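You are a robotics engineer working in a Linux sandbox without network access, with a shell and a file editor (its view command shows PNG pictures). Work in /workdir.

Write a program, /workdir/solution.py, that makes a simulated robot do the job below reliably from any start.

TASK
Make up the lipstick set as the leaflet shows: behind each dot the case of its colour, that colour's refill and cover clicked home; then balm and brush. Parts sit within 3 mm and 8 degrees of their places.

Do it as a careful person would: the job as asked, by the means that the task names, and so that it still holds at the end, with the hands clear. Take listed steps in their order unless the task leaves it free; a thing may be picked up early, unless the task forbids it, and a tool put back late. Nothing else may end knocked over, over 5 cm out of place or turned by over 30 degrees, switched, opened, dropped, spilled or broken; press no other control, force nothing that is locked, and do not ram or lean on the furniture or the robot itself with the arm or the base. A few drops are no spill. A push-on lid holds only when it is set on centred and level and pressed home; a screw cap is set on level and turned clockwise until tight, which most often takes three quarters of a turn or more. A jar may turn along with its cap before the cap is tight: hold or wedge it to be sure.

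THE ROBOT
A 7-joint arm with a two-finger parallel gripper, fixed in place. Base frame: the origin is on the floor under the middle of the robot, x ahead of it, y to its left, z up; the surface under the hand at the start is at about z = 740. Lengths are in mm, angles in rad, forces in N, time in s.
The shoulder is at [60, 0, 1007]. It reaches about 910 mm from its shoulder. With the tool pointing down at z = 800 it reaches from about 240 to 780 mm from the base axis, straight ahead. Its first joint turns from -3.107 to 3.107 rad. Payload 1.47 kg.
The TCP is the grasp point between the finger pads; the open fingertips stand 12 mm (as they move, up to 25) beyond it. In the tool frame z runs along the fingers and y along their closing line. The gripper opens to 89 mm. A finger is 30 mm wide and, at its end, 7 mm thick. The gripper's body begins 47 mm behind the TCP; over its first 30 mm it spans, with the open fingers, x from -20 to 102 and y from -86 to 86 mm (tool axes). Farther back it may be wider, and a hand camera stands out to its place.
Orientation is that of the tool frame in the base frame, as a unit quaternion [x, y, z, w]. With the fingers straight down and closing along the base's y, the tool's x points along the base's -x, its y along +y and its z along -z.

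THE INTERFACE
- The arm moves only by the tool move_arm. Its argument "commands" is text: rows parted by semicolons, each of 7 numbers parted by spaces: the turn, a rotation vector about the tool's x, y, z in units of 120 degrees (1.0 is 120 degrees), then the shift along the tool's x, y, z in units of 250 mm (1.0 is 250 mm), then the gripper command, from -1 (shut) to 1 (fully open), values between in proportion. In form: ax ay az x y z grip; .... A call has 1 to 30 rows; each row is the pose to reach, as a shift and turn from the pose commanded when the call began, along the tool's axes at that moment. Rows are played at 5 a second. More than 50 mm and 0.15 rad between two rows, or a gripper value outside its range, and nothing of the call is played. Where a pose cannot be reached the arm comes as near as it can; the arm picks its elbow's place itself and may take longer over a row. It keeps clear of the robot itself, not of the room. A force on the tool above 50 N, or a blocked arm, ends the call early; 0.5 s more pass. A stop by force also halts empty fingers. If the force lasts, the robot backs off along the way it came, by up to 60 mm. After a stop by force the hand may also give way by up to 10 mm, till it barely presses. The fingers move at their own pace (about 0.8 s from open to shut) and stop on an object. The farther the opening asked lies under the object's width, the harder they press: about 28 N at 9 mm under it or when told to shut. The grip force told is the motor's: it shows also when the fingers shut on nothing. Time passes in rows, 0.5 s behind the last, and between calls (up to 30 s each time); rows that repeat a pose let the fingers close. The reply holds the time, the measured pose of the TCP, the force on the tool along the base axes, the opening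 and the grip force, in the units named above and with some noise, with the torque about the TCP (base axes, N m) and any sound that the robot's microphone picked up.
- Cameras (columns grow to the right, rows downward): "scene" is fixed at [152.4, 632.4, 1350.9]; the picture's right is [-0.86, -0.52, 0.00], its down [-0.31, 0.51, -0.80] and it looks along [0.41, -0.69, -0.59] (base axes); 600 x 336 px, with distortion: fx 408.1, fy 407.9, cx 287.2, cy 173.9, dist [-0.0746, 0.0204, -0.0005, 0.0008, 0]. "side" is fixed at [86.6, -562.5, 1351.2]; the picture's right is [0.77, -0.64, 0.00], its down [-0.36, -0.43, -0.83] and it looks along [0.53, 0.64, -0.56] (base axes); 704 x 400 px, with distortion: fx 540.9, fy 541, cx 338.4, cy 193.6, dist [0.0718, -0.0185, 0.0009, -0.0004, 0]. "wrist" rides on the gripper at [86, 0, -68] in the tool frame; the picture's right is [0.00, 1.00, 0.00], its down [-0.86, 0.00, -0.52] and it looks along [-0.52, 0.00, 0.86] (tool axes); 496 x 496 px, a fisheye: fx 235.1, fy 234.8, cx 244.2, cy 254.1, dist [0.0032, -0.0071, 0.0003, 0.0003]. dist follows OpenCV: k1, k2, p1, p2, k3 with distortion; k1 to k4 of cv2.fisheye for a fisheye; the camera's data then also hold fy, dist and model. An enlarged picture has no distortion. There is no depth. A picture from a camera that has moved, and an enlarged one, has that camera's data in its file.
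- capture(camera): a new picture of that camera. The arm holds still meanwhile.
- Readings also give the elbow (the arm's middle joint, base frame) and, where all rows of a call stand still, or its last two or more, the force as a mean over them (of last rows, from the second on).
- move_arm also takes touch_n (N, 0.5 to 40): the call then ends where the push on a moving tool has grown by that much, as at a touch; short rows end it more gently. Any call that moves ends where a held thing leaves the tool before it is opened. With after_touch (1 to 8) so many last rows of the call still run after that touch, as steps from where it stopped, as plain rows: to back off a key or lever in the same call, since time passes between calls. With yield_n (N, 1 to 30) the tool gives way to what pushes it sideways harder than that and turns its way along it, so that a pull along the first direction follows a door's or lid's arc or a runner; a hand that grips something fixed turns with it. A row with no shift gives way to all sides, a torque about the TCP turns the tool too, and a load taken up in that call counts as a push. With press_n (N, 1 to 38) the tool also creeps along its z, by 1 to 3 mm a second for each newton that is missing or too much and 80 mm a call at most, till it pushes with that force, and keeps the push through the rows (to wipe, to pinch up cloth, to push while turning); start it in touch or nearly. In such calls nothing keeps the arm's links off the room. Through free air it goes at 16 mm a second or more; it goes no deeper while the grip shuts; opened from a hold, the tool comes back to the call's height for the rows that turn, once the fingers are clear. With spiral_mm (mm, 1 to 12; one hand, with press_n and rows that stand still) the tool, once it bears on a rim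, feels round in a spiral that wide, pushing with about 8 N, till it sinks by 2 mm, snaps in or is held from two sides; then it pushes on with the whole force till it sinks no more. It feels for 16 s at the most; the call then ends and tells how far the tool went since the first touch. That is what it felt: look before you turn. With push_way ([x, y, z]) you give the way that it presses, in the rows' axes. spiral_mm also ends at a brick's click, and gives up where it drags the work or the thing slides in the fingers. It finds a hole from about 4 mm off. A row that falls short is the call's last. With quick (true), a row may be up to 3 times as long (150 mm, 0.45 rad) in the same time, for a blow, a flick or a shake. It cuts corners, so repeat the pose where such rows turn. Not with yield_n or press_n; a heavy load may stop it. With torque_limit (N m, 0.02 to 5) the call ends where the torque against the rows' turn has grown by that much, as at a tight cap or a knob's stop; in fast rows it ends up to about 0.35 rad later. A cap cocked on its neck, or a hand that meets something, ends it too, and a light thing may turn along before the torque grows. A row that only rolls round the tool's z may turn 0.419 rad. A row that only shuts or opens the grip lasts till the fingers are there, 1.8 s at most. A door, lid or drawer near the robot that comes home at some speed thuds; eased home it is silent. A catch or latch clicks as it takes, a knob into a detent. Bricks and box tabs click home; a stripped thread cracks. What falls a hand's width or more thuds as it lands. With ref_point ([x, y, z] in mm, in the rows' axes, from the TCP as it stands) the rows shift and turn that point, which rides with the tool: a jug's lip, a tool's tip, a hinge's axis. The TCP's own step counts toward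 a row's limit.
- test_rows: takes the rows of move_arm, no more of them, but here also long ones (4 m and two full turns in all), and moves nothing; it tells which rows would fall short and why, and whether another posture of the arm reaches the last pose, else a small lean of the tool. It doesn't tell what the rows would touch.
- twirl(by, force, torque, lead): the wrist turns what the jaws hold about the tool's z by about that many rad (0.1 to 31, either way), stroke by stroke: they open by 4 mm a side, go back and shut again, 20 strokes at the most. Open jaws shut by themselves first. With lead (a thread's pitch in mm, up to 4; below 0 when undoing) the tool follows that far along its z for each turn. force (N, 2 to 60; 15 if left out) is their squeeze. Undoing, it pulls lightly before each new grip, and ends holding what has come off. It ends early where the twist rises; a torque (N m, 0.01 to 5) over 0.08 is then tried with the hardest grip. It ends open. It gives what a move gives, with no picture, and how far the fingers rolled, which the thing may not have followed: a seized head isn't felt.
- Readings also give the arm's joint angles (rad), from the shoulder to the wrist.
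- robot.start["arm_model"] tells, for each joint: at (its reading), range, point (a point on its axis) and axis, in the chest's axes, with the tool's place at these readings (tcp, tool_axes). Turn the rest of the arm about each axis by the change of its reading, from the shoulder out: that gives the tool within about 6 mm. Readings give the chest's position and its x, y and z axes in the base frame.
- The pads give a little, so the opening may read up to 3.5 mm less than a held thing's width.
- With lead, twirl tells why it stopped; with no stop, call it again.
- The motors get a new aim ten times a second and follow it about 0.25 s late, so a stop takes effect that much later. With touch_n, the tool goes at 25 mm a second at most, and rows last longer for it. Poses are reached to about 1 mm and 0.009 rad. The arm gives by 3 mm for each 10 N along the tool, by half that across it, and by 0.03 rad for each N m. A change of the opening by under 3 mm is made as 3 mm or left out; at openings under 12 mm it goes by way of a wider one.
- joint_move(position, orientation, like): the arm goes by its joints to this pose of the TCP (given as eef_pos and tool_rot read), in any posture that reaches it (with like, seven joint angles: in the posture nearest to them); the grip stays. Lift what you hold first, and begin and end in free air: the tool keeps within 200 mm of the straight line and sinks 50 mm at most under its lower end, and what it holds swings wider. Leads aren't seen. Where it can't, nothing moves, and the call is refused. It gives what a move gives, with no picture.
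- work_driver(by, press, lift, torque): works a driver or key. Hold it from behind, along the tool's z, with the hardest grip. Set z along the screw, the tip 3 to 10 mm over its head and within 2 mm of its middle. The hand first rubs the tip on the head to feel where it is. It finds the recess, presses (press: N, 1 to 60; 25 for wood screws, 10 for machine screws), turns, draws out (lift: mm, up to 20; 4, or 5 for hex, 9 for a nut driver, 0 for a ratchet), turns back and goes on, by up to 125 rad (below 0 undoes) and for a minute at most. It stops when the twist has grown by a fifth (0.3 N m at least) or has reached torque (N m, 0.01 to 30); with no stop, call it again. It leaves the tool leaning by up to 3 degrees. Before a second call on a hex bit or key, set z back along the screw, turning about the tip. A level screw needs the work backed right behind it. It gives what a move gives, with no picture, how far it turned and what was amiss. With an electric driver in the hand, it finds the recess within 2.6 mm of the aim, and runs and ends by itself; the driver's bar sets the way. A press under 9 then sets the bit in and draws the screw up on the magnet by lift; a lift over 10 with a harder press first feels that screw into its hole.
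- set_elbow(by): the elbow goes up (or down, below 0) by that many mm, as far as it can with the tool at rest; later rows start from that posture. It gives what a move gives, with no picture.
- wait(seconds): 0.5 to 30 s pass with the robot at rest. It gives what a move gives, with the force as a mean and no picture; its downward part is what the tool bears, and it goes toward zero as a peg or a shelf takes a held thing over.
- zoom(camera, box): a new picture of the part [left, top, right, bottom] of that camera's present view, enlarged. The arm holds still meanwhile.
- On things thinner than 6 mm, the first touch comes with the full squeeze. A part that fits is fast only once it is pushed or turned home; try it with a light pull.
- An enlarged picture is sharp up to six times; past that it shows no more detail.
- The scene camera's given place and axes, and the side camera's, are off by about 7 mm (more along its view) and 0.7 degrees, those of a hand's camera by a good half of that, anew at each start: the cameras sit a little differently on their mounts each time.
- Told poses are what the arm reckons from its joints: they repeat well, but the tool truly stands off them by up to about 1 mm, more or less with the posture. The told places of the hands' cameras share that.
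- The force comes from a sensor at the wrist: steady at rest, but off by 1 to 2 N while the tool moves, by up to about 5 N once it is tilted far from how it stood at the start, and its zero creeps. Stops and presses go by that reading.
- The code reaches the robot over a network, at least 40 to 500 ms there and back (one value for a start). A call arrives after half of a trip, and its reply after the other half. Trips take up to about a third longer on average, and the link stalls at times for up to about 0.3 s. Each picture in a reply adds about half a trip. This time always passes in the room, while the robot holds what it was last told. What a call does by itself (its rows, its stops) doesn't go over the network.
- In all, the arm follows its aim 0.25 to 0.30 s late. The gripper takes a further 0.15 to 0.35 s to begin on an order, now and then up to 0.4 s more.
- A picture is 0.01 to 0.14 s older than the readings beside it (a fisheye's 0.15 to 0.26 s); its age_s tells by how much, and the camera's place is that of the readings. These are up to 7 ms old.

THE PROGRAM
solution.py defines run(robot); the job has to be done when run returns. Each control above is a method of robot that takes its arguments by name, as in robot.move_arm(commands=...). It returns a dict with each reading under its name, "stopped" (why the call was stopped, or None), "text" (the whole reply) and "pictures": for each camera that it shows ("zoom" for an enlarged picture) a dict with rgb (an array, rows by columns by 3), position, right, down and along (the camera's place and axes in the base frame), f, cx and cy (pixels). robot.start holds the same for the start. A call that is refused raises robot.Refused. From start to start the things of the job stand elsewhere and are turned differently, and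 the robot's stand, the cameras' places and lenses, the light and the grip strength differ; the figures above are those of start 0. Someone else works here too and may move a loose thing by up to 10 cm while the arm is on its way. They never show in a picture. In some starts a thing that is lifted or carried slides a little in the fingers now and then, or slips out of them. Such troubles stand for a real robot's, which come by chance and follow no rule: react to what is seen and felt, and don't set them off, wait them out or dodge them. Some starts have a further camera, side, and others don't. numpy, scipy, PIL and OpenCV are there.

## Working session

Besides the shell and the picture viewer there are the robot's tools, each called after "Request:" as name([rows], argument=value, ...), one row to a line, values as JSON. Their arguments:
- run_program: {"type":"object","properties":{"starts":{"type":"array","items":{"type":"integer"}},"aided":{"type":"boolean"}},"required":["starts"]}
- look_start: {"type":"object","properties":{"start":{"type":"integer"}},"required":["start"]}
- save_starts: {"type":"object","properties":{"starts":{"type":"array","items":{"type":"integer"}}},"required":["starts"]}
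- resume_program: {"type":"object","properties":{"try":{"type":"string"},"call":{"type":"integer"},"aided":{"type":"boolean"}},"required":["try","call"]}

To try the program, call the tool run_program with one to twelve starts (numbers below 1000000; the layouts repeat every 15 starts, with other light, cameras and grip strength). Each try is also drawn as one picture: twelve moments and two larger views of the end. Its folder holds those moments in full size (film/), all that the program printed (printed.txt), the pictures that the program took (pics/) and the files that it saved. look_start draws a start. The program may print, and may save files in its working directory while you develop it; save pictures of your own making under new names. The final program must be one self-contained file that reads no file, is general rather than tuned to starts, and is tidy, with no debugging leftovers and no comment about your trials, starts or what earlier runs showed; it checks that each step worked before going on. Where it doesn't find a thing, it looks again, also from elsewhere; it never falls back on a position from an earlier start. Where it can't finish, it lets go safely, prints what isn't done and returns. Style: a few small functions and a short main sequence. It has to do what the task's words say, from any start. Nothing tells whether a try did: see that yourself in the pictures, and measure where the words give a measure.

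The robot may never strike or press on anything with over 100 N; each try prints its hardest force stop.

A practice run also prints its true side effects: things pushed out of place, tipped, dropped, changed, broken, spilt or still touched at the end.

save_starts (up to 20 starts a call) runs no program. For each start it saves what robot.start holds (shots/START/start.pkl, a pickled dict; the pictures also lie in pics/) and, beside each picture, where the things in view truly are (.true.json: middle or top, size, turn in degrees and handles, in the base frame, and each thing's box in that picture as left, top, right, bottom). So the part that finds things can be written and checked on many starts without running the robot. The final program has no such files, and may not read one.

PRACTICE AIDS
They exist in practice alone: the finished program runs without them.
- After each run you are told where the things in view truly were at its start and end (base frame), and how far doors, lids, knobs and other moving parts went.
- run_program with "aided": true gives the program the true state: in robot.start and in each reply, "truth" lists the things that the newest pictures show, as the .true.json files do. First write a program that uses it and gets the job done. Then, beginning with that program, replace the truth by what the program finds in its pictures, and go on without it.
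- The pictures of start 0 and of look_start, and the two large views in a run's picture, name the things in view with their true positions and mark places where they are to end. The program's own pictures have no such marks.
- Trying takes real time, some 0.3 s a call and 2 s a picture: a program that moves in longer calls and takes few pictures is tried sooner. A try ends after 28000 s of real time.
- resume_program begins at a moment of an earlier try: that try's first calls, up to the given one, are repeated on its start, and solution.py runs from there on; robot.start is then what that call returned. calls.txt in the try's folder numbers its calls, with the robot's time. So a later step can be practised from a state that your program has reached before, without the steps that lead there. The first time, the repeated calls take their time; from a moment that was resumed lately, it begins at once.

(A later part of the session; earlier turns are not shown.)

```bash
cd /workdir; mkdir -p src; cat > src/a_shapes.py <<'EOF'
"""Makes up the lipstick set: cases, refills, covers, then the balm and the brush.

Every thing is a small solid model that is fitted to pictures of the wrist camera. The same
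models give the hand its clearance. Lengths are in mm, poses are 4 x 4 matrices in the base frame.
"""
from dataclasses import dataclass, replace
from functools import cached_property
from itertools import product

import cv2
import numpy as np
from scipy.ndimage import gaussian_filter1d
from scipy.optimize import linear_sum_assignment
from scipy.spatial.transform import Rotation

# ---------------------------------------------------------------- shapes

TABLE = 740.0
AREA = (300.0, 880.0, -640.0, 620.0)  # the part of the table that is searched: x from, to, y from, to
UP = np.array([0.0, 0.0, 1.0])
COLOURS = ("purple", "orange", "pink", "red")
NONE, BODY, GOLD, BORE, BLACK, MINT, HAIR, TOP, SIDE, HOLE, DOT = range(11)

# Turned parts, from foot to top: (height, radius, material up to the next point).
PROFILES = {
    "case": [(.02, 0, BODY), (0, 10, BODY), (.5, 10.5, BODY), (34.5, 10.5, GOLD), (38, 10.5, BODY),
             (39, 10.5, BODY), (40, 9.5, BODY), (40.02, 6.5, BORE), (40.04, 0, NONE)],
    "refill": [(.02, 0, GOLD), (0, 5, GOLD), (1, 6, GOLD), (17, 6, BODY), (17.02, 8, BODY), (37, 8, BODY),
               (37.02, 5.8, BODY), (47.5, 5.8, BODY), (53.8, 3.2, BODY), (55, 1.5, BODY), (55.02, 0, NONE)],
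    "cover": [(.04, 0, BORE), (.02, 8.6, BODY), (0, 10.5, BODY), (1, 10.5, GOLD), (4.2, 10.5, BODY),
              (43.5, 10.5, BODY), (45, 9.3, BODY), (45.02, 0, NONE)],
    "balm": [(.02, 0, MINT), (0, 15.2, MINT), (.8, 16, MINT), (22, 16, GOLD), (34.8, 16, GOLD),
             (36, 14.8, GOLD), (36.02, 0, NONE)],
    "brush": [(.02, 0, BLACK), (0, 5, BLACK), (1, 6, BLACK), (62, 6, BLACK), (70, 4.5, GOLD),
              (88, 3.4, HAIR), (94, 3.6, HAIR), (101, .6, HAIR), (101.02, 0, NONE)],
}
PROFILES = {kind: np.array(points, float) for kind, points in PROFILES.items()}
BOXES = {"stand": (210, 110, 30), "holder": (250, 60, 24), "leaflet": (420, 297, 1)}
LEAFLET_SLOPE = np.radians(63)
HOLDER_FLOOR = {"refill": 7.0, "brush": 5.0}
HOLDER_SLOTS = (-100, -50, 0, 50, 100)
STAND_FLOOR = 12.0
ROW = (75, 25, -25, -75)
HOLES = [(x, -14, 11) for x in ROW] + [(50, 28, 16.5), (-50, 30, 6.5)]  # x, y, radius
DOTS = [(x, -41, 7.5) for x in ROW]


def unit(v):
    return v / np.maximum(np.linalg.norm(v, axis=-1, keepdims=True), 1e-12)


def pose(p=(0, 0, 0), turn=(0, 0, 0)):
    """The pose at p, turned by a rotation vector or matrix."""
    T = np.eye(4)
    T[:3, :3] = turn if np.ndim(turn) == 2 else Rotation.from_rotvec(turn).as_matrix()
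    T[:3, 3] = p
    return T


def inverse(T):
    return pose(-T[:3, :3].T @ T[:3, 3], T[:3, :3].T)


def apply(T, points):
    return np.asarray(points, float) @ T[:3, :3].T + T[:3, 3]


def raised(T, height):
    return pose(UP * height) @ T


def turned_about(point, turn):
    return pose(point, turn) @ pose(-np.asarray(point, float))


def rotvec(R):
    return Rotation.from_matrix(R[:3, :3]).as_rotvec()


def heading(yaw):
    return np.array([np.cos(yaw), np.sin(yaw), 0.0])


def bearing(v):
    return np.arctan2(v[1], v[0])


def wrapped(angle):
    return (angle + np.pi) % (2 * np.pi) - np.pi


@dataclass(eq=False)
class Thing:
    """A turned part or a box; its origin is the middle of its foot and z runs to its top."""
    kind: str
    T: np.ndarray
    colour: str = ""
    size: tuple = None

    @property
    def name(self):
        return f"{self.colour} {self.kind}".strip()

    @property
    def box(self):
        return np.array(self.size or BOXES[self.kind], float)

    @property
    def turned(self):
        return self.kind in PROFILES

    @property
    def length(self):
        return PROFILES[self.kind][-1, 0] if self.turned else self.box[2]

    @property
    def radius(self):
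        return PROFILES[self.kind][:, 1].max() if self.turned else np.hypot(*self.box[:2]) / 2

    @property
    def foot(self):
        return self.T[:3, 3]

    @property
    def axis(self):
        return self.T[:3, 2]

    @property
    def middle(self):
        return self.at(self.length / 2)

    @property
    def lying(self):
        return abs(self.axis[2]) < .7

    def at(self, height):
        return self.foot + self.axis * height

    def moved(self, motion):
        return replace(self, T=motion @ self.T)


def part_at(kind, colour, middle, axis):
    across = unit(np.cross(axis, (0, 1, 0) if abs(axis[2]) > .7 else UP))
    T = pose(middle, np.column_stack([across, np.cross(axis, across), axis]))
    return Thing(kind, T @ pose((0, 0, -PROFILES[kind][-1, 0] / 2)), colour)


def tip_reach(gap):
    """How far the fingertips stand beyond the TCP at this opening."""
    return np.interp(gap, (0, 15, 25, 40, 60, 89), (24.5, 25.2, 25.1, 24.2, 21.1, 12.3))


def hand_boxes(gap):
    """The hand in the tool frame, as rows of x from, to, y from, to, z from, to."""
    half, tip = gap / 2, tip_reach(gap)
    finger = [(-16, 16, half, half + 7, tip - 42, tip),
              (-8, 8, half + 7, half + 14, tip - 42, tip - 7),
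              (-14, 14, half + 3, half + 20, -50, tip - 38),
              (-7, 7, half + 20, half + 36, -52, tip - 47),
              (-7, 7, half + 36, min(half + 53, 87), -75, tip - 56 - gap / 8)]
    mirrored = [(a, b, -d, -c, e, f) for a, b, c, d, e, f in finger]
    body = [(-25, 31, -52, 52, -85, -46), (-38, 38, -52, 52, -190, -85), (-57, -30, -18, 18, -123, -81)]
    camera = [(87, 104, -14, 14, -80, -65), (74, 111, -14, 14, -102, -72), (30, 85, -7, 7, -128, -86)]
    return np.array(finger + mirrored + body + camera, float)


def hand_things(tool, gap):
    """What the wrist camera can see of the hand."""
    return [Thing("hand", tool @ pose(((a + b) / 2, (c + d) / 2, e)), size=(b - a, d - c, f - e))
            for a, b, c, d, e, f in hand_boxes(gap)[:12]]


def hit_turned(profile, eye, rays):
    z0, r0, material = profile[:-1].T
    z1, r1, _ = profile[1:].T
    slope = (r1 - r0) / (z1 - z0)
    r_eye = r0 + slope * (eye[2] - z0)
    x, y, z = rays.T[:, :, None]
    a = x * x + y * y - (slope * z) ** 2
    b = x * eye[0] + y * eye[1] - slope * z * r_eye
    square = b * b - a * (eye[0] ** 2 + eye[1] ** 2 - r_eye ** 2)
    root = np.sqrt(np.maximum(square, 0))
    t = np.stack([-b - root, -b + root]) / np.where(a == 0, 1e-12, a)
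    height = eye[2] + t * z
    t = np.where((square >= 0) & (t > 0) & ((height - z0) * (height - z1) <= 0), t, np.inf).min(0)
    return t.min(1), material.astype(int)[t.argmin(1)]


def hit_box(thing, eye, rays):
    size = thing.box
    corners = np.array([[-.5, -.5, 0], [.5, .5, 1]]) * size
    t = (corners[:, None] - eye) / np.where(rays == 0, 1e-12, rays)
    enter, leave = t.min(0).max(1), t.max(0).min(1)
    point = eye + rays * enter[:, None]
    material = np.where(point[:, 2] > size[2] - 1e-6, TOP, SIDE)
    if thing.kind == "stand":
        for circles, mark in ((HOLES, HOLE), (DOTS, DOT)):
            for x, y, r in circles:
                material[(material == TOP) & (np.hypot(point[:, 0] - x, point[:, 1] - y) < r)] = mark
    return np.where((enter < leave) & (enter > 0), enter, np.inf), material


def cast(things, eye, rays):
    """For each ray: the distance to the first thing that it meets, that thing's index, the material."""
    depth = np.full(len(rays), np.inf)
    index, material = np.full(len(rays), -1), np.zeros(len(rays), int)
    for i, thing in enumerate(things):
        to = thing.middle - eye
        near = np.flatnonzero(to @ to - (rays @ to) ** 2 < thing.radius ** 2 + thing.length ** 2 / 4)
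        if not len(near):
            continue
        local = apply(inverse(thing.T), eye), rays[near] @ thing.T[:3, :3]
        t, m = hit_turned(PROFILES[thing.kind], *local) if thing.turned else hit_box(thing, *local)
        first = t < depth[near]
        depth[near[first]], index[near[first]], material[near[first]] = t[first], i, m[first]
    return depth, index, material


def distance_to(thing, points):
    """Distance of points from a thing, negative inside. The room under the leaflet counts as taken."""
    local = apply(inverse(thing.T), points)
    if thing.turned:
        reach = np.column_stack([np.hypot(local[:, 0], local[:, 1]) - thing.radius,
                                 abs(local[:, 2] - thing.length / 2) - thing.length / 2])
    else:
        reach = abs(local - (0, 0, thing.length / 2)) - thing.box / 2
        if thing.kind == "leaflet":
            reach[:, 2] = local[:, 2]
    return np.linalg.norm(np.maximum(reach, 0), axis=1) + np.minimum(reach.max(1), 0)


EOF
cat > src/b_vision.py <<'EOF'
# ---------------------------------------------------------------- pictures

# For each paint: hue from, to (degrees), saturation from, to, after white balance.
PAINTS = {"purple": (255, 322, .2, 2), "pink": (328, 354, .18, .6), "red": (353, 372, .48, 2),
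          "orange": (13, 27.5, .52, 2), "gold": (31, 58, .5, 2), "wood": (23, 40, .24, .54),
          "mint": (85, 185, .09, .6)}
NOMINAL_MOUNT = pose((86, 0, -68), Rotation.from_euler("ZX", (90, -31.15), degrees=True).as_matrix())


def within(value, low, high, soft):
    return np.clip(np.minimum(value - low, high - value) / soft + .5, 0, 1)


def sample(image, pixels, fill=0.0):
    """The image's values at pixels of shape (rows, columns, 2)."""
    pixels = pixels.astype(np.float32)
    return cv2.remap(image, pixels[..., 0], pixels[..., 1], cv2.INTER_LINEAR, borderValue=(fill,) * 3)


@dataclass
class Camera:
    """What is known of the wrist camera: where it sits on the tool, and how the table looks to it."""
    mount: np.ndarray
    grey: np.ndarray = None


class View:
    """One picture, with the tool's pose and opening at that moment."""

    def __init__(self, picture, tool, gap, camera):
        self.picture, self.tool, self.gap, self.camera = picture, tool, gap, camera
        self.fisheye = picture.get("model") == "fisheye"
        self.focal = np.array([picture["f"], picture.get("fy", picture["f"])])
        self.centre = np.array([picture["cx"], picture["cy"]])
        self.shape = picture["rgb"].shape[:2]
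        self.hand = hand_things(tool, gap)
        self.paints = {}

    @property
    def T(self):
        return self.tool @ self.camera.mount

    @property
    def eye(self):
        return self.T[:3, 3]

    def bent(self, angle):
        return angle * np.polyval([*self.picture["dist"][::-1], 1], angle ** 2)

    def project(self, points):
        p = apply(inverse(self.T), points)
        if self.fisheye:
            off = np.maximum(np.hypot(p[..., 0], p[..., 1]), 1e-9)
            scale = self.bent(np.minimum(np.arctan2(off, p[..., 2]), 1.6)) / off
        else:
            scale = 1 / np.maximum(p[..., 2], 1e-3)
        return p[..., :2] * scale[..., None] * self.focal + self.centre

    def rays(self, pixels):
        p = (np.asarray(pixels, float) - self.centre) / self.focal
        off = np.linalg.norm(p, axis=-1, keepdims=True)
        angle = off + (off - self.bent(off)) if self.fisheye else np.arctan(off)
        return np.concatenate([unit(p) * np.sin(angle), np.cos(angle)], -1) @ self.T[:3, :3].T

    def shows(self, points, margin=4):
        pixels, (rows, columns) = self.project(points), self.shape
        inside = ((pixels >= margin) & (pixels < (columns - margin, rows - margin))).all(-1)
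        if self.fisheye:
            inside &= np.linalg.norm(pixels - self.centre, axis=-1) < .51 * rows - margin
        return inside

    def pixel_size(self, point):
        to = point - self.eye
        return (np.linalg.norm(to) if self.fisheye else to @ self.T[:3, 2]) / self.focal[0]

    @cached_property
    def open_mask(self):
        """Where the picture shows the room, neither the hand nor the lens's rim."""
        pixels = np.mgrid[:self.shape[1]:4, :self.shape[0]:4].T + 1.5
        rays = self.rays(pixels.reshape(-1, 2))
        free = (cast(self.hand, self.eye, rays)[1] < 0) & self.shows(self.eye + rays, 0)
        free = cv2.erode(free.reshape(pixels.shape[:2]).astype(np.uint8), np.ones((5, 5)))
        return cv2.resize(free, self.shape[::-1], interpolation=cv2.INTER_NEAREST).astype(np.float32)

    @cached_property
    def rgb(self):
        return cv2.GaussianBlur(self.picture["rgb"].astype(np.float32), (0, 0), .6) / self.camera.grey

    @cached_property
    def hsv(self):
        return cv2.cvtColor(self.rgb, cv2.COLOR_RGB2HSV)

    @cached_property
    def contrast(self):
        """Brightness and two colour differences; the latter weigh more, as shadows leave them alone."""
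        mix = np.array([[.2, .3, .1], [1.5, -1.5, 0], [.6, .6, -1.2]], np.float32)
        return self.rgb @ mix.T

    def paint(self, name):
        """How well each pixel fits a paint, from 0 to 1."""
        if name not in self.paints:
            hue, saturation, value = cv2.split(self.hsv)
            if name == "black":
                fit = within(value, -1, .45, .15) * within(saturation * value, -1, .16, .06)
            else:
                low, high, pale, deep = PAINTS[name]
                hue = (hue - (low + high) / 2 + 180) % 360 - 180
                fit = within(hue, (low - high) / 2, (high - low) / 2, 4) * within(saturation, pale, deep, .08)
                fit *= within(value * saturation, .04, 9, .03)
            self.paints[name] = fit.astype(np.float32)
        return self.paints[name]


def table_grey(views):
    pixels = [v.picture["rgb"][v.open_mask > 0] for v in views]
    return np.median(np.concatenate(pixels), axis=0).astype(np.float32)


# ---------------------------------------------------------------- fitting models to edges

def circle(x, y, z, radius, spacing):
    angle = np.linspace(0, 2 * np.pi, max(8, int(2 * np.pi * radius / spacing)), endpoint=False)
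    out = np.column_stack([np.cos(angle), np.sin(angle), 0 * angle])
    return (x, y, z) + radius * out, np.cross(UP, out)


def line(start, end, spacing):
    count = int(np.linalg.norm(end - start) / spacing + .5)
    steps = (np.arange(count)[:, None] + .5) / max(count, 1)
    return start + steps * (end - start), np.tile(unit(end - start), (count, 1))


def curves(thing, eye):
    """Points and tangents, in the thing's own frame, of all that could show as an edge from the eye."""
    if not thing.turned:
        corners = np.array([[1, 1, 2], [-1, 1, 2], [-1, -1, 2], [1, -1, 2]]) * thing.box / 2
        found = [line(corners[i - 1], corners[i], 6) for i in range(4)]
        if thing.kind == "stand":
            found += [circle(x, y, thing.length, r, 2.5) for x, y, r in HOLES + DOTS]
        return found
    profile, eye = PROFILES[thing.kind], apply(inverse(thing.T), eye)
    found = [circle(0, 0, z, r, 1.2) for z, r, _ in profile if r > 1]
    for (z0, r0, _), (z1, r1, _) in zip(profile, profile[1:]):
        cosine = (r0 + (r1 - r0) / (z1 - z0) * (eye[2] - z0)) / max(np.hypot(*eye[:2]), 1e-6)
        if abs(cosine) < 1 and z1 - z0 > 1:
            for side in (1, -1):
                out = heading(bearing(eye) + side * np.arccos(cosine))
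                found.append(line(r0 * out + z0 * UP, r1 * out + z1 * UP, 1.2))
    return found


def outline(view, thing, others):
    """The thing's visible edges: points, and for each the way across the edge."""
    points, tangents = (np.concatenate(c) for c in zip(*curves(thing, view.eye)))
    points = apply(thing.T, points)
    across = unit(np.cross(tangents @ thing.T[:3, :3].T, points - view.eye))
    sides = np.concatenate([points + .06 * across, points - .06 * across])
    depth, index, material = (a.reshape(2, -1) for a in cast([thing], view.eye, unit(sides - view.eye)))
    keep = (material[0] != material[1]) & view.shows(points)
    if not thing.turned:
        keep &= (material == TOP).any(0)
    points, across = points[keep], across[keep]
    for shift in (-1, 1):
        beside = points + shift * across - view.eye
        hidden = cast(others, view.eye, unit(beside))[0] < np.linalg.norm(beside, axis=1) - 2.5
        points, across = points[~hidden], across[~hidden]
    return points, across


def edges(view, thing, others, reach):
    """For the model's edge points: how far across the picture's edge lies, and how clear it is."""
    points, across = outline(view, thing, [*others, *view.hand])
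    if not len(points):
        return points, across, np.zeros(0), np.zeros(0)
    pixel = view.pixel_size(thing.middle)
    reach, step = max(reach, 1.5 * pixel), pixel / 2
    offsets = np.arange(-reach - 3 * pixel, reach + 3 * pixel, step)
    probes = points[:, None] + offsets[:, None] * across[:, None]
    along = unit(np.cross(across, points - view.eye))[:, None] * min(.4, 1.5 * pixel)
    profile = sum(sample(view.contrast, view.project(probes + k * along)) for k in (-1, 0, 1)) / 3
    slope = np.linalg.norm(gaussian_filter1d(profile, 1.6, axis=1, order=1, mode="nearest"), axis=2) * 2
    before, here, after = slope[:, :-2], slope[:, 1:-1], slope[:, 2:]
    offsets = offsets[1:-1]
    merit = (here >= before) * (here > after) * here * np.exp(-(offsets / reach) ** 2) * (abs(offsets) <= reach)
    best = np.arange(len(points)), merit.argmax(1)
    bend = np.minimum(before[best] - 2 * here[best] + after[best], -1e-6)
    offset = offsets[best[1]] + step * np.clip((before[best] - after[best]) / bend / 2, -.5, .5)
    return points, across, offset, np.clip((here[best] - .015) / .03, 0, 1) * (merit[best] > 0)


def leverage(points, across, frame):
    """How far edge points move across for a shift along, and a turn about, the frame's axes."""
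    R = frame[:3, :3]
    return np.hstack([across @ R, np.cross(points - frame[:3, 3], across) @ R])


def solve(rows, offsets, weights, spread, so_far, noise):
    """The step that best explains the offsets, heedless of outliers, within the given spread."""
    step, trust = np.zeros(len(spread)), weights
    for scale in (4, 2, 1, 1, 1):
        A = rows * spread
        normal = A.T @ (A * trust[:, None]) / (3 * noise) ** 2 + np.eye(len(spread))
        pull = A.T @ (trust * offsets) / (3 * noise) ** 2 - so_far / np.maximum(spread, 1e-9)
        step = spread * np.linalg.solve(normal, pull)
        trust = weights / (1 + ((offsets - rows @ step) / (scale * noise)) ** 2) ** 2
    return step


def fit(views, thing, others, spread, reaches=(2, 1, .6), axes=np.eye(3)):
    """Moves a thing onto its edges. spread: how far it may shift along and turn about the axes."""
    spread, so_far = np.array(spread, float), np.zeros(6)
    for reach in reaches:
        points, across, offsets, weights = (np.concatenate(a) for a in
                                            zip(*(edges(v, thing, others, reach) for v in views)))
        frame = pose(thing.middle, axes)
        noise = max(reach / 4, min(v.pixel_size(thing.middle) for v in views) / 2)
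        step = solve(leverage(points, across, frame), offsets, weights, spread, so_far, noise)
        thing, so_far = thing.moved(frame @ pose(step[:3], step[3:]) @ inverse(frame)), so_far + step
    return thing


def support(views, thing, others):
    """How many of the model's edge points the pictures bear out, and how many there are."""
    found = total = 0
    for view in views:
        _, _, offsets, weights = edges(view, thing, others, 1)
        found += weights @ (abs(offsets) < .3 + .6 * view.pixel_size(thing.middle))
        total += len(weights)
    return found, total


def confirmed(views, thing, others, share=.5, least=20):
    found, total = support(views, thing, others)
    return total >= least and found >= share * total


def calibrate(camera, views, stand):
    """Finds the camera's true mount, and the stand's place, from views of the stand."""
    spread, so_far = np.array([6, 6, 6, .02, .02, .02, 20, 20, 0, 0, 0, .2]), np.zeros(12)
    for reach in (7, 6, 4, 2, 1, 1):
        frame, data = pose(stand.middle), []
        for view in views:
            points, across, offsets, weights = edges(view, stand, [], reach)
            rows = np.hstack([-leverage(points, across, view.T), leverage(points, across, frame)])
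            data.append((rows, offsets, weights / max(1, view.pixel_size(stand.middle)) ** 2))
        step = solve(*(np.concatenate(a) for a in zip(*data)), spread, so_far, max(reach / 3, .5))
        camera.mount = camera.mount @ pose(step[:3], step[3:6])
        stand, so_far = stand.moved(frame @ pose(step[6:9], step[9:]) @ inverse(frame)), so_far + step
    return stand


# ---------------------------------------------------------------- finding the stand, holder and leaflet

CELL = 3.0
ON_TABLE = (20, 20, 0, 0, 0, .2)


def top_view(views, image_of, height):
    """The pictures laid on a level plane, as a map over x and y, and where that map is known."""
    x, y = np.mgrid[AREA[0] - 60:AREA[1] + 60:CELL, AREA[2]:AREA[3]:CELL]
    points = np.stack([x, y, 0 * x + height], -1)
    total, weight = 0, 1e-9
    for view in views:
        pixels = view.project(points)
        w = sample(view.open_mask, pixels) * unit(view.eye - points)[..., 2] ** 12
        total, weight = total + w * sample(image_of(view), pixels), weight + w
    return points, (total / weight).astype(np.float32), weight > 1e-6


def best_match(views, image_of, height, regions, span, yaws):
    """The place and yaw at which the map is highest inside a pattern against the regions around it."""
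    points, level, known = top_view(views, image_of, height)
    level[~known] = np.median(level[known])
    half = int(span / CELL)
    x, y = np.mgrid[-half:half + 1, -half:half + 1] * CELL
    best = (-np.inf, None)
    for yaw in yaws:
        c, s = np.cos(yaw), np.sin(yaw)
        kernel = sum(w * mask / mask.sum() for w, mask in regions(c * x + s * y, c * y - s * x))
        score = cv2.filter2D(level, -1, kernel.astype(np.float32), borderType=cv2.BORDER_REPLICATE)
        cell = np.unravel_index(score.argmax(), score.shape)
        if score[cell] > best[0]:
            best = score[cell], pose((*points[cell][:2], TABLE), UP * yaw)
    return best


def brightness(view):
    return np.log(np.clip(view.rgb.min(2), .7, 1.7))


def find_stand(views, others=()):
    def regions(x, y):
        out = np.maximum(abs(x) - 105, abs(y) - 55)
        marks = np.any([np.hypot(x - a, y - b) < r for a, b, r in HOLES + DOTS], axis=0)
        return (1, (out < 0) & ~marks), (-.5, marks), (-.5, (out > 0) & (out < 12))
    score, T = best_match(views, brightness, TABLE + 30, regions, 135, np.radians(np.arange(0, 360, 4)))
    return Thing("stand", T) if score > .15 else None


def find_holder(views):
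    def regions(x, y):
        out = np.maximum(abs(x) - 125, abs(y) - 30)
        return (1, out < 0), (-1, (out > 0) & (out < 20))
    score, T = best_match(views, lambda v: v.paint("wood"), TABLE + 24, regions, 155,
                          np.radians(np.arange(0, 180, 3)))
    return fit(views, Thing("holder", T), [], ON_TABLE, (6, 4, 2)) if score > .3 else None


def find_leaflet(views):
    """By its lower edge: paper behind it, table before it and beyond its ends."""
    def regions(x, y):
        return ((1, (abs(x) < 205) & (y > 0) & (y < 15)), (-.7, (abs(x) < 205) & (y < 0) & (y > -15)),
                (-.3, (abs(x) > 225) & (abs(x) < 250) & (abs(y - 8) < 8)))
    score, T = best_match(views, brightness, TABLE, regions, 255, np.radians(np.arange(-135, -44, 1.5)))
    sheet = T @ pose(turn=(LEAFLET_SLOPE, 0, 0)) @ pose((0, BOXES["leaflet"][1] / 2, -1))
    return fit(views, Thing("leaflet", sheet), [], ON_TABLE, (15, 8, 4, 2)) if score > .15 else None


# ---------------------------------------------------------------- finding the parts

def body_paint(kind, colour):
    return colour or {"balm": "gold", "brush": "black"}[kind]


def votes(view, thing):
    """For each material of a part, what each pixel says for it (1) or against it (-1)."""
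    key = thing.kind, thing.colour
    if key not in view.paints:
        own = view.paint(thing.colour or {"balm": "mint", "brush": "black"}[thing.kind])
        gold = view.paint("gold")
        maps = {NONE: -.5 * own, GOLD: np.maximum(2 * gold - 1, own - 1), HAIR: 0 * own,
                BORE: np.maximum(2 * own - 1, view.paint("black") - 1)}
        body = np.maximum(2 * own - 1, .7 * gold - 1)
        view.paints[key] = np.stack([maps.get(material, body) for material in range(HAIR + 1)])
    return view.paints[key]


def agreement(view, thing, others, motions, grid=1.6):
    """The area (mm2) of the picture that fits the part's colours, after each of some small motions."""
    sight = unit(thing.middle - view.eye)
    side = unit(np.cross(thing.axis + 1e-6, sight))
    wide, long = thing.radius + 4, thing.length / 2 * np.linalg.norm(np.cross(thing.axis, sight)) + thing.radius + 6
    u, v = np.mgrid[-wide:wide:grid, -long:long:grid]
    plane = thing.middle + u[..., None] * side + v[..., None] * np.cross(sight, side)
    rays = unit(plane.reshape(-1, 3) - view.eye)
    depth, index, material = cast([thing], view.eye, rays)
    inside = (index == 0).reshape(u.shape).astype(np.uint8)
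    depth = np.where(index == 0, depth, np.linalg.norm(thing.middle - view.eye))
    points = view.eye + rays * depth[:, None]
    keep = (cv2.dilate(inside, np.ones((3, 3))).ravel() > 0) & view.shows(points)
    keep &= cast([*others, *view.hand], view.eye, rays)[0] > depth - 1
    moved = points[keep] @ motions[:, :3, :3].transpose(0, 2, 1) + motions[:, None, :3, 3]
    pixels = np.clip(view.project(moved).round().astype(int), 0, np.array(view.shape[::-1]) - 1)
    return votes(view, thing)[material[keep], pixels[..., 1], pixels[..., 0]].sum(1) * grid ** 2


def shifts(reach, step, first=(1, 0, 0), second=(0, 1, 0)):
    offsets = np.arange(-reach, reach + step / 2, step)
    motions = np.tile(np.eye(4), (len(offsets) ** 2, 1, 1))
    motions[:, :3, 3] = np.array(list(product(offsets, offsets))) @ np.array([first, second], float)
    return motions


def best_shift(views, thing, others, motions, grid=1.6):
    score = sum(agreement(v, thing, others, motions, grid) for v in views) / len(views)
    return score.max(), thing.moved(motions[score.argmax()])


def settle(views, thing, others):
    """Fits a part that rests on something, and rates the fit by colours and edges."""
    thing = fit(views, thing, others, (5, 5, 0, 0, 0, .2 * thing.lying), (2.5, 1.5, .8))
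    found, total = support(views, thing, others)
    area = best_shift(views, thing, others, shifts(0, 1), 1)[0]
    return area + 2.5 * (2 * found - total) / len(views), thing


def ground(point, fixtures):
    """The height of the surface under a point."""
    for thing in fixtures:
        if thing.kind != "leaflet" and distance_to(thing, [(*point[:2], TABLE + 5)])[0] < 0:
            return TABLE + thing.length
    return TABLE


def postures(kind, colour, eye, ray, fixtures):
    """The ways in which a part seen along this ray may rest, on the table or on or in a fixture."""
    probe = part_at(kind, colour, np.zeros(3), UP)
    rests = [(probe.length / 2, axis) for axis in (UP, -UP) if kind in ("case", "cover", "balm")]
    rests += [(probe.radius, heading(yaw)) for yaw in np.radians(np.arange(0, 360, 20))]
    rests += [(probe.length / 2, UP)] * (kind == "refill")
    for level in {TABLE} | {TABLE + f.length for f in fixtures if f.kind != "leaflet"}:
        for height, axis in rests:
            middle = eye + ray * (level + height - eye[2]) / ray[2]
            if ground(middle, fixtures) == level:
                yield part_at(kind, colour, middle, axis)
    for fixture in fixtures:
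        sockets = []
        if fixture.kind == "holder" and kind in HOLDER_FLOOR:
            sockets = [(x, 0, HOLDER_FLOOR[kind]) for x in HOLDER_SLOTS]
        elif fixture.kind == "stand":
            sockets = [(x, y, STAND_FLOOR) for x, y, r in HOLES if r > probe.radius]
        for socket in sockets:
            middle = apply(fixture.T, socket) + UP * probe.length / 2
            if np.linalg.norm(np.cross(middle - eye, ray)) < 25:
                yield part_at(kind, colour, middle, UP)


def sightings(views, paint, known):
    """Patches of a paint that no known thing explains, each as (view, ray), the steepest view first."""
    found = []
    for view in views:
        mask = (view.paint(paint) * view.open_mask > .5).astype(np.uint8)
        rows, columns = np.nonzero(mask)
        _, index, material = cast(known, view.eye, view.rays(np.column_stack([columns, rows])))
        explains = np.array([t.kind == "leaflet" or t.turned for t in known] + [False])
        taken = explains[index] | (material == DOT) | (material == HOLE) & (paint == "black")
        mask[rows[taken], columns[taken]] = 0
        mask = cv2.morphologyEx(mask, cv2.MORPH_OPEN, np.ones((3, 3)))
        _, _, stats, centres = cv2.connectedComponentsWithStats(mask)
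        for area, ray in zip(stats[1:, cv2.CC_STAT_AREA], view.rays(centres[1:])):
            point = view.eye + ray * (TABLE + 20 - view.eye[2]) / min(ray[2], -1e-3)
            inside = AREA[0] - 40 < point[0] < AREA[1] and AREA[2] < point[1] < AREA[3]
            if inside and ray[2] < -.4 and 60 < area * view.pixel_size(point) ** 2 < 4000:
                found.append((ray[2], view, ray, point))
    distinct = []
    for _, view, ray, point in sorted(found, key=lambda f: f[0]):
        if all(view is v or np.linalg.norm(point - p) > 25 for v, _, p in distinct):
            distinct.append((view, ray, point))
    return distinct


def best_views(views, point, count=2):
    clear = [v for v in views if sample(v.open_mask, v.project(point)[None, None])[0, 0] > .5]
    return sorted(clear, key=lambda v: np.linalg.norm(v.eye - point))[:count]


def explain(views, sighting, kind, colour, known):
    """The best pose for a part of this kind at a sighting, with its rating."""
    view, ray, point = sighting
    fixtures = [t for t in known if not t.turned]
    trials = [best_shift([view], thing, known, shifts(9, 3), 2.4)
              for thing in postures(kind, colour, view.eye, ray, fixtures)]
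    trials.sort(key=lambda t: -t[0])
    shortlist = [t for t in trials if t[1].lying][:3] + [t for t in trials if not t[1].lying][:3]
    rated = [(-np.inf, None)]
    for area, thing in shortlist:
        near = best_views(views, thing.middle)
        if near and area > max(10, .5 * trials[0][0]):
            rated.append(settle(near, best_shift(near, thing, known, shifts(3, 1.5))[1], known))
    return max(rated, key=lambda r: r[0])


def find_parts(views, wanted, known):
    """Finds the wanted (kind, colour) parts among what the known things leave unexplained."""
    parts = []
    for paint in dict.fromkeys(body_paint(*w) for w in wanted):
        group = [w for w in wanted if body_paint(*w) == paint]
        places = []
        for sighting in sightings(views, paint, known + parts):
            options = [explain(views, sighting, *w, known + parts) for w in group]
            rating, best = max(options, key=lambda o: o[0])
            rivals = [p for p in places if best and np.linalg.norm(p[1].middle - best.middle) < 18]
            if rating > 60 and all(rating > p[0] for p in rivals):
                places = [p for p in places if all(p is not r for r in rivals)] + [(rating, best, options)]
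        if places:
            ratings = np.array([[max(o[0], 0) for o in options] for _, _, options in places])
            for i, j in zip(*linear_sum_assignment(-ratings)):
                if ratings[i, j] > max(60, .6 * ratings[i].max()):
                    parts.append(places[i][2][j][1])
    return parts


def dot_colours(views, stand):
    """The colour of each dot on the stand, in the order of the holes."""
    points = apply(stand.T, [[(x + dx, y + dy, stand.length) for dx, dy in product((-3, 0, 3), repeat=2)]
                             for x, y, _ in DOTS])
    score = sum(np.array([(sample(v.paint(c), v.project(points)) * sample(v.open_mask, v.project(points))).mean(1)
                          for c in COLOURS]) for v in views)
    return [COLOURS[i] for i in linear_sum_assignment(-score.T)[1]]


EOF
cat > dev/t.py <<'EOF'
import pickle,time,sys,glob
for f in sorted(glob.glob('/workdir/src/[a-d]_*.py')): exec(compile(open(f).read(),f,'exec'))
np.set_printoptions(precision=2,suppress=True,linewidth=170)
def draw(view,things,scale=1,col=(0,255,0),others=None):
    im=cv2.resize(view.picture['rgb'][:,:,::-1],None,fx=scale,fy=scale,interpolation=cv2.INTER_CUBIC)
    for t in things:
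        if t is None: continue
        P,_=outline(view,t,[o for o in (others or things) if o is not t and o is not None]+view.hand)
        for u in view.project(P): cv2.circle(im,tuple((((u+.5)*scale-.5)*16).astype(int)),8,col,-1,cv2.LINE_AA,4)
    return im
def tile(ims,n,name):
    h,w=ims[0].shape[:2]; ims=[cv2.resize(i,(w,h),interpolation=cv2.INTER_AREA) for i in ims]
    while len(ims)%n: ims.append(ims[0]*0)
    cv2.imwrite(name,np.vstack([np.hstack(ims[i:i+n]) for i in range(0,len(ims),n)]))
def mkview(l,cam):
    c=l[4]; Rc=Rotation.from_matrix(np.column_stack([c['right'],c['down'],c['along']])).as_matrix()
    return View(c,pose(l[1],Rc@NOMINAL_MOUNT[:3,:3].T),l[3],cam)
WANT=[(k,c) for c in COLOURS for k in ('case','refill','cover')]+[('balm',''),('brush','')]
def tname(p): return {'balm':'lip balm pot','brush':'lip brush'}.get(p.kind,f'{p.colour} lipstick {p.kind}')
EOF
cat > dev/t1.py <<'EOF'
exec(open('/workdir/dev/t.py').read())
out=[]
for s in sys.argv[1:]:
    L,T,_=pickle.load(open(f'runs/008_start{s}/log.pkl','rb')); t0=time.time()
    cam=Camera(NOMINAL_MOUNT.copy()); V=[mkview(l,cam) for l in L]; cam.grey=table_grey(V[:4])
    st=find_stand(V[:4]); st=calibrate(cam,V[:7],st); d=inverse(NOMINAL_MOUNT)@cam.mount
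    print('==',s,'cal',d[:3,3],np.degrees(rotvec(d)),'stand',st.middle-T['lipstick stand']['centre'],dot_colours(V[:7],st),'per view',np.array([np.linalg.norm(fit([v],st,[],(3,3,0,0,0,.1)).foot-st.foot) for v in V[4:7]]))
    h=find_holder(V[:4]); lf=find_leaflet(V[:4]); t1=time.time()
    print('holder',h.middle,np.degrees(bearing(h.T[:,0])).round(1),'leaflet',lf.middle,np.degrees(bearing(lf.T[:,0])).round(1),T.get('leaflet',{}).get('centre'))
    P=find_parts(V[:7],WANT,[st,h,lf]); print('time',round(t1-t0,1),round(time.time()-t1,1),len(P))
    E=[]
    for p in P:
        t=T[tname(p)]; e=p.middle-t['centre']; E.append(np.linalg.norm(e))
        if E[-1]>1.5 or p.axis[2]<.9 or t['tilt']>5: print('  ',p.name,e,p.axis,np.degrees(bearing(-p.axis)).round(1),t['yaw'],t['tilt'])
    print(np.array(E))
    out+= [draw(v,[st,h,lf]+P,1) for v in (V[0],V[2],V[4])]
    pickle.dump((cam.mount,cam.grey,[(t.kind,t.T,t.colour) for t in [st,h,lf]+P]),open(f'dev/w{s}.pkl','wb'))
tile(out[:9],3,'v/a.png')
EOF
python3 dev/t1.py 4 33 17 6 10 14
```

```text
== 4 cal [-1.46  4.59 -5.52] [-0.02  0.48 -0.01] stand [-0.31 -0.33  0.  ] ['purple', 'orange', 'pink', 'red'] per view [0.19 0.16 0.19]
holder [ 620.67 -270.29  752.  ] 85.8 leaflet [ 829.68 -143.93  872.09] -82.9 [855.0, -130.0, 873.0]
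time 2.0 5.7 12
   orange cover [-0.68 -1.82  0.51] [0. 0. 1.] -180.0 -101.0 0
   orange refill [-0.83 -1.55 -0.49] [0. 0. 1.] -180.0 -94.0 0
   orange case [ 0.55 -0.14  0.02] [ 0.  0. -1.] -180.0 -95.0 0
   pink case [-0.6  -1.24  0.02] [ 0.  0. -1.] -180.0 -99.0 0
   red case [ 0.47 -1.26  0.02] [ 0.  0. -1.] -180.0 -74.0 0
   red cover [ 0.92 -1.52  0.51] [0. 0. 1.] -180.0 -85.0 0
[0.29 1.44 1.21 2.01 1.83 0.57 1.38 1.06 0.98 1.34 1.85 0.86]
== 33 cal [-4.64 -1.1  -0.94] [-0.11  0.36  0.26] stand [ 0.08 -0.54  0.  ] ['purple', 'orange', 'pink', 'red'] per view [0.17 0.05 0.15]
holder [ 474.43 -252.29  752.  ] 75.2 leaflet [808.2    4.9  872.09] -78.4 [833.0, 10.0, 873.0]
time 2.0 8.0 12
   orange refill [-0.18 -0.47  0.  ] [-1.   -0.04  0.  ] 2.2 2.0 90
   red cover [ 0.35 -0.74  0.5 ] [ 0.91 -0.42  0.  ] 155.3 154.0 90
[0.55 0.69 1.5  1.38 0.51 0.17 0.39 0.71 1.1  0.96 1.12 1.5 ]
== 17 cal [-1.75  1.51  0.73] [ 0.22 -0.34  0.42] stand [-0.34 -0.59  0.  ] ['purple', 'orange', 'pink', 'red'] per view [0.1  0.08 0.16]
holder [ 710.85 -257.63  752.  ] 73.6 leaflet [ 346.86 -418.    872.09] -90.0 [942.0, 140.0, 873.0]
time 1.7 6.1 13
   purple cover [1.07 0.1  0.5 ] [-0.29 -0.96  0.  ] 73.1 71.0 90
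   red case [-0.08 -0.19  0.02] [ 0.  0. -1.] -180.0 -119.0 0
[1.47 1.18 0.82 0.29 0.72 0.93 0.59 0.56 0.68 0.2  0.68 1.36 1.06]
== 6 cal [-0.94 -1.22 -3.97] [0.05 0.29 0.14] stand [0.04 0.14 0.  ] ['purple', 'orange', 'pink', 'red'] per view [0.58 0.44 0.23]
holder [ 688.93 -308.6   752.  ] 90.1 leaflet [862.63 -71.8  872.09] -93.7 [886.0, -74.0, 873.0]
time 1.9 7.0 14
   purple refill [-1.65 -1.18 -0.49] [0. 0. 1.] -180.0 -93.0 0
   pink refill [-0.13 -0.54  0.  ] [ 0.95 -0.32  0.  ] 161.3 161.0 90
   red refill [-0.48 -1.48 -0.49] [0. 0. 1.] -180.0 -93.0 0
[0.38 0.79 2.08 1.39 0.89 1.39 1.17 0.69 0.55 0.92 1.08 1.63 1.33 0.53]
== 10 cal [-1.6  -1.54 -0.66] [-0.28 -0.19  0.36] stand [-0.67  1.22  0.  ] ['purple', 'orange', 'pink', 'red'] per view [0.41 0.64 0.2 ]
holder [ 660.33 -219.42  752.  ] 82.3 leaflet [711.2    1.98 872.09] -50.3 [881.0, 11.0, 873.0]
time 2.0 7.1 11
   purple case [ 56.6  151.97  -9.5 ] [0.98 0.2  0.  ] -168.7 142.0 0
   pink cover [-1.46  1.19  0.51] [0. 0. 1.] -180.0 -83.0 0
   red case [122.2   -5.27  -9.5 ] [-0.96  0.29  0.  ] -17.0 -99.0 0
   brush [-418.48  369.82  -49.  ] [ 0.07 -1.    0.  ] 94.2 -98.0 0
[162.45   0.94   1.49   0.68   1.04   1.95   0.84 122.69   0.5    0.99 560.62]
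== 14 cal [-2.05 -0.17 -6.82] [ 0.05 -0.13  0.05] stand [-0.26 -0.33  0.  ] ['purple', 'orange', 'pink', 'red'] per view [0.11 0.02 0.05]
holder [ 654.17 -393.7   752.  ] 87.1 leaflet [830.01   1.27 872.09] -92.8 [855.0, 2.0, 873.0]
time 2.0 6.9 13
   orange refill [ 0.33 -0.98  0.  ] [-0.94  0.34  0.  ] -19.7 -19.0 90
   orange case [ 0.95 -0.67  0.02] [ 0.  0. -1.] -180.0 89.0 0
   red cover [ 0.11 -0.45  0.5 ] [ 0.25 -0.97  0.  ] 104.6 105.0 90
[1.19 0.9  1.19 1.04 1.16 1.05 0.91 1.27 1.01 0.33 0.68 1.16 0.43]
```

View /workdir/v/a.png

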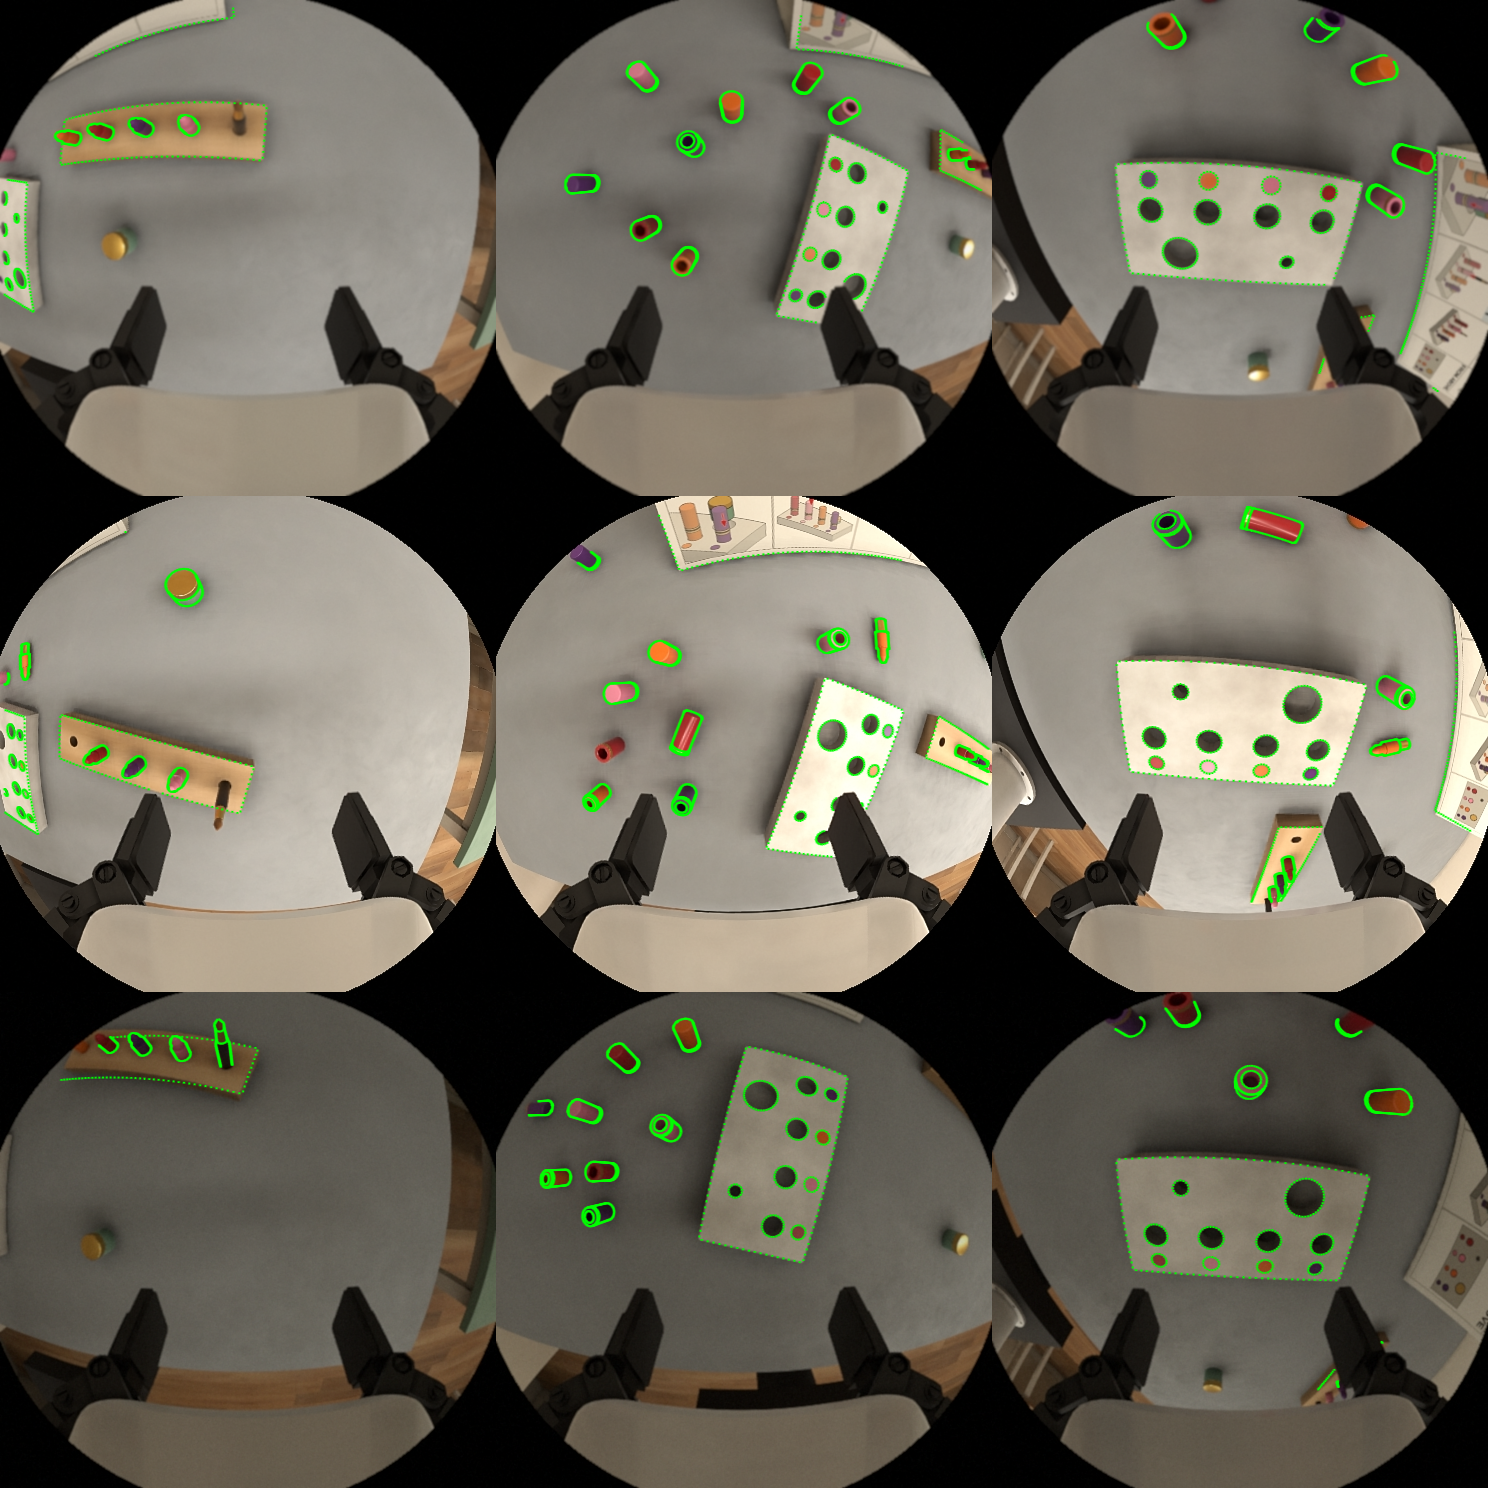

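```bash
cd /workdir; cat > dev/t2.py <<'EOF'
exec(open('/workdir/dev/t.py').read())
for s in sys.argv[1:]:
    L,T,_=pickle.load(open(f'runs/008_start{s}/log.pkl','rb'))
    for mode in (0,1,2):
        cam=Camera(NOMINAL_MOUNT.copy()); V=[mkview(l,cam) for l in L]; cam.grey=table_grey(V[:4])
        if mode==1:
            A=np.vstack([np.hstack([v.tool[:3,:3],np.eye(3)]) for v in V]); b=np.concatenate([v.picture['position']-v.tool[:3,3] for v in V])
            x=np.linalg.lstsq(A,b,rcond=None)[0]; r=(b-A@x).reshape(-1,3)
            for v,e in zip(V,r): v.tool[:3,3]+=e
            print('   fit',x,r.std(0))
        if mode==2:
            for v,l in zip(V,L): v.tool[:3,:3]=l[2]
        st=find_stand(V[:4]); st=calibrate(cam,V[:7],st); d=inverse(NOMINAL_MOUNT)@cam.mount
        print(s,mode,'cal',d[:3,3],np.degrees(rotvec(d)),'stand',(st.middle-T['lipstick stand']['centre'])[:2],'views',np.concatenate([(fit([v],st,[],(3,3,3,0,0,.1)).foot-st.foot) for v in V[4:7]]))
EOF
python3 dev/t2.py 4 33 17 6 10 14
```

```text
4 0 cal [-1.46  4.59 -5.52] [-0.02  0.48 -0.01] stand [-0.31 -0.33] views [ 0.18 -0.05  0.25  0.17  0.13  0.22 -0.14 -0.07 -0.1 ]
   fit [ 86.58   0.09 -69.21   0.14  -1.47  -1.13] [0.34 0.31 0.56]
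4 1 cal [-1.14  3.84 -5.59] [-0.13  0.36  0.02] stand [-0.02 -0.23] views [-0.09  0.1   0.28  0.21 -0.16  0.55 -0.07  0.01  0.08]
4 2 cal [-1.31  4.   -5.38] [-0.17  0.5  -0.12] stand [-0.27 -0.38] views [ 0.1  -0.09  0.16  0.14  0.18  0.08 -0.23  0.08 -0.25]
33 0 cal [-4.64 -1.1  -0.94] [-0.11  0.36  0.26] stand [ 0.08 -0.54] views [ 0.08 -0.17 -0.04 -0.04  0.03 -0.04 -0.13 -0.08  0.03]
   fit [ 86.68   0.12 -68.38  -0.69  -0.79  -0.29] [0.26 0.17 0.32]
33 1 cal [-4.31 -1.28 -1.07] [-0.16  0.29  0.23] stand [ 0.13 -0.51] views [ 0.11 -0.18 -0.16 -0.15  0.11  0.05 -0.08 -0.15  0.13]
33 2 cal [-4.45 -1.02 -1.06] [-0.1   0.3   0.11] stand [-0.04 -0.57] views [ 0.08 -0.02  0.05 -0.15  0.08  0.15 -0.02 -0.14  0.12]
17 0 cal [-1.75  1.51  0.73] [ 0.22 -0.34  0.42] stand [-0.34 -0.59] views [ 0.11  0.06  0.26  0.1  -0.04  0.17 -0.08 -0.1  -0.08]
   fit [ 86.45  -0.1  -66.83   0.22  -1.15   1.31] [0.27 0.27 0.26]
17 1 cal [-1.47  1.27  0.65] [ 0.22 -0.42  0.51] stand [-0.1  -0.69] views [ 0.31 -0.06  0.37  0.07  0.03  0.21 -0.19 -0.22 -0.16]
17 2 cal [-1.6   1.12  0.87] [ 0.1  -0.39  0.43] stand [-0.3  -0.51] views [-0.07  0.14  0.12  0.06 -0.08  0.08  0.08  0.14 -0.16]
6 0 cal [-0.94 -1.22 -3.97] [0.05 0.29 0.14] stand [0.04 0.14] views [-0.21  0.72  0.51  0.08 -0.4   0.46  0.22 -0.04  0.41]
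   fit [ 86.51  -0.25 -67.68   0.5    1.06   0.62] [0.15 0.19 0.23]
6 1 cal [-0.78 -1.39 -3.89] [0.04 0.25 0.09] stand [0.13 0.22] views [-0.14  0.7   0.53  0.02 -0.21  0.8   0.2  -0.03  0.23]
6 2 cal [-0.94 -1.31 -4.08] [0.04 0.29 0.21] stand [0.19 0.15] views [-0.23  0.8   0.59  0.17 -0.31  0.48  0.22 -0.07  0.48]
10 0 cal [-1.6  -1.54 -0.66] [-0.28 -0.19  0.36] stand [-0.67  1.22] views [-0.19  0.58  0.59 -0.31 -0.53  0.26  0.21  0.09 -0.07]
   fit [ 86.5   -0.04 -67.01   0.67   0.65   1.03] [0.19 0.18 0.32]
10 1 cal [-1.66 -1.65 -0.54] [-0.23 -0.19  0.41] stand [-0.43  1.17] views [-0.07  0.36  0.45 -0.29 -0.33  0.04  0.12 -0.05  0.09]
10 2 cal [-1.28 -1.52 -0.44] [-0.3  -0.23  0.2 ] stand [-0.62  1.29] views [-0.08  0.3   0.41 -0.65 -0.82  0.08  0.15  0.09 -0.16]
14 0 cal [-2.05 -0.17 -6.82] [ 0.05 -0.13  0.05] stand [-0.26 -0.33] views [-0.06 -0.15 -0.14 -0.03  0.02 -0.07 -0.06  0.04 -0.06]
   fit [ 86.55   0.07 -67.89   0.81  -1.     0.31] [0.18 0.22 0.29]
14 1 cal [-2.1  -0.27 -6.77] [ 0.03 -0.07  0.04] stand [-0.27 -0.57] views [ 0.02 -0.23 -0.16  0.03  0.19 -0.03 -0.1  -0.06 -0.04]
14 2 cal [-2.1  -0.02 -6.92] [ 0.11 -0.13 -0.04] stand [-0.12 -0.1 ] views [-0.05 -0.12 -0.18 -0.04 -0.01 -0.05 -0.03  0.01  0.05]
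```

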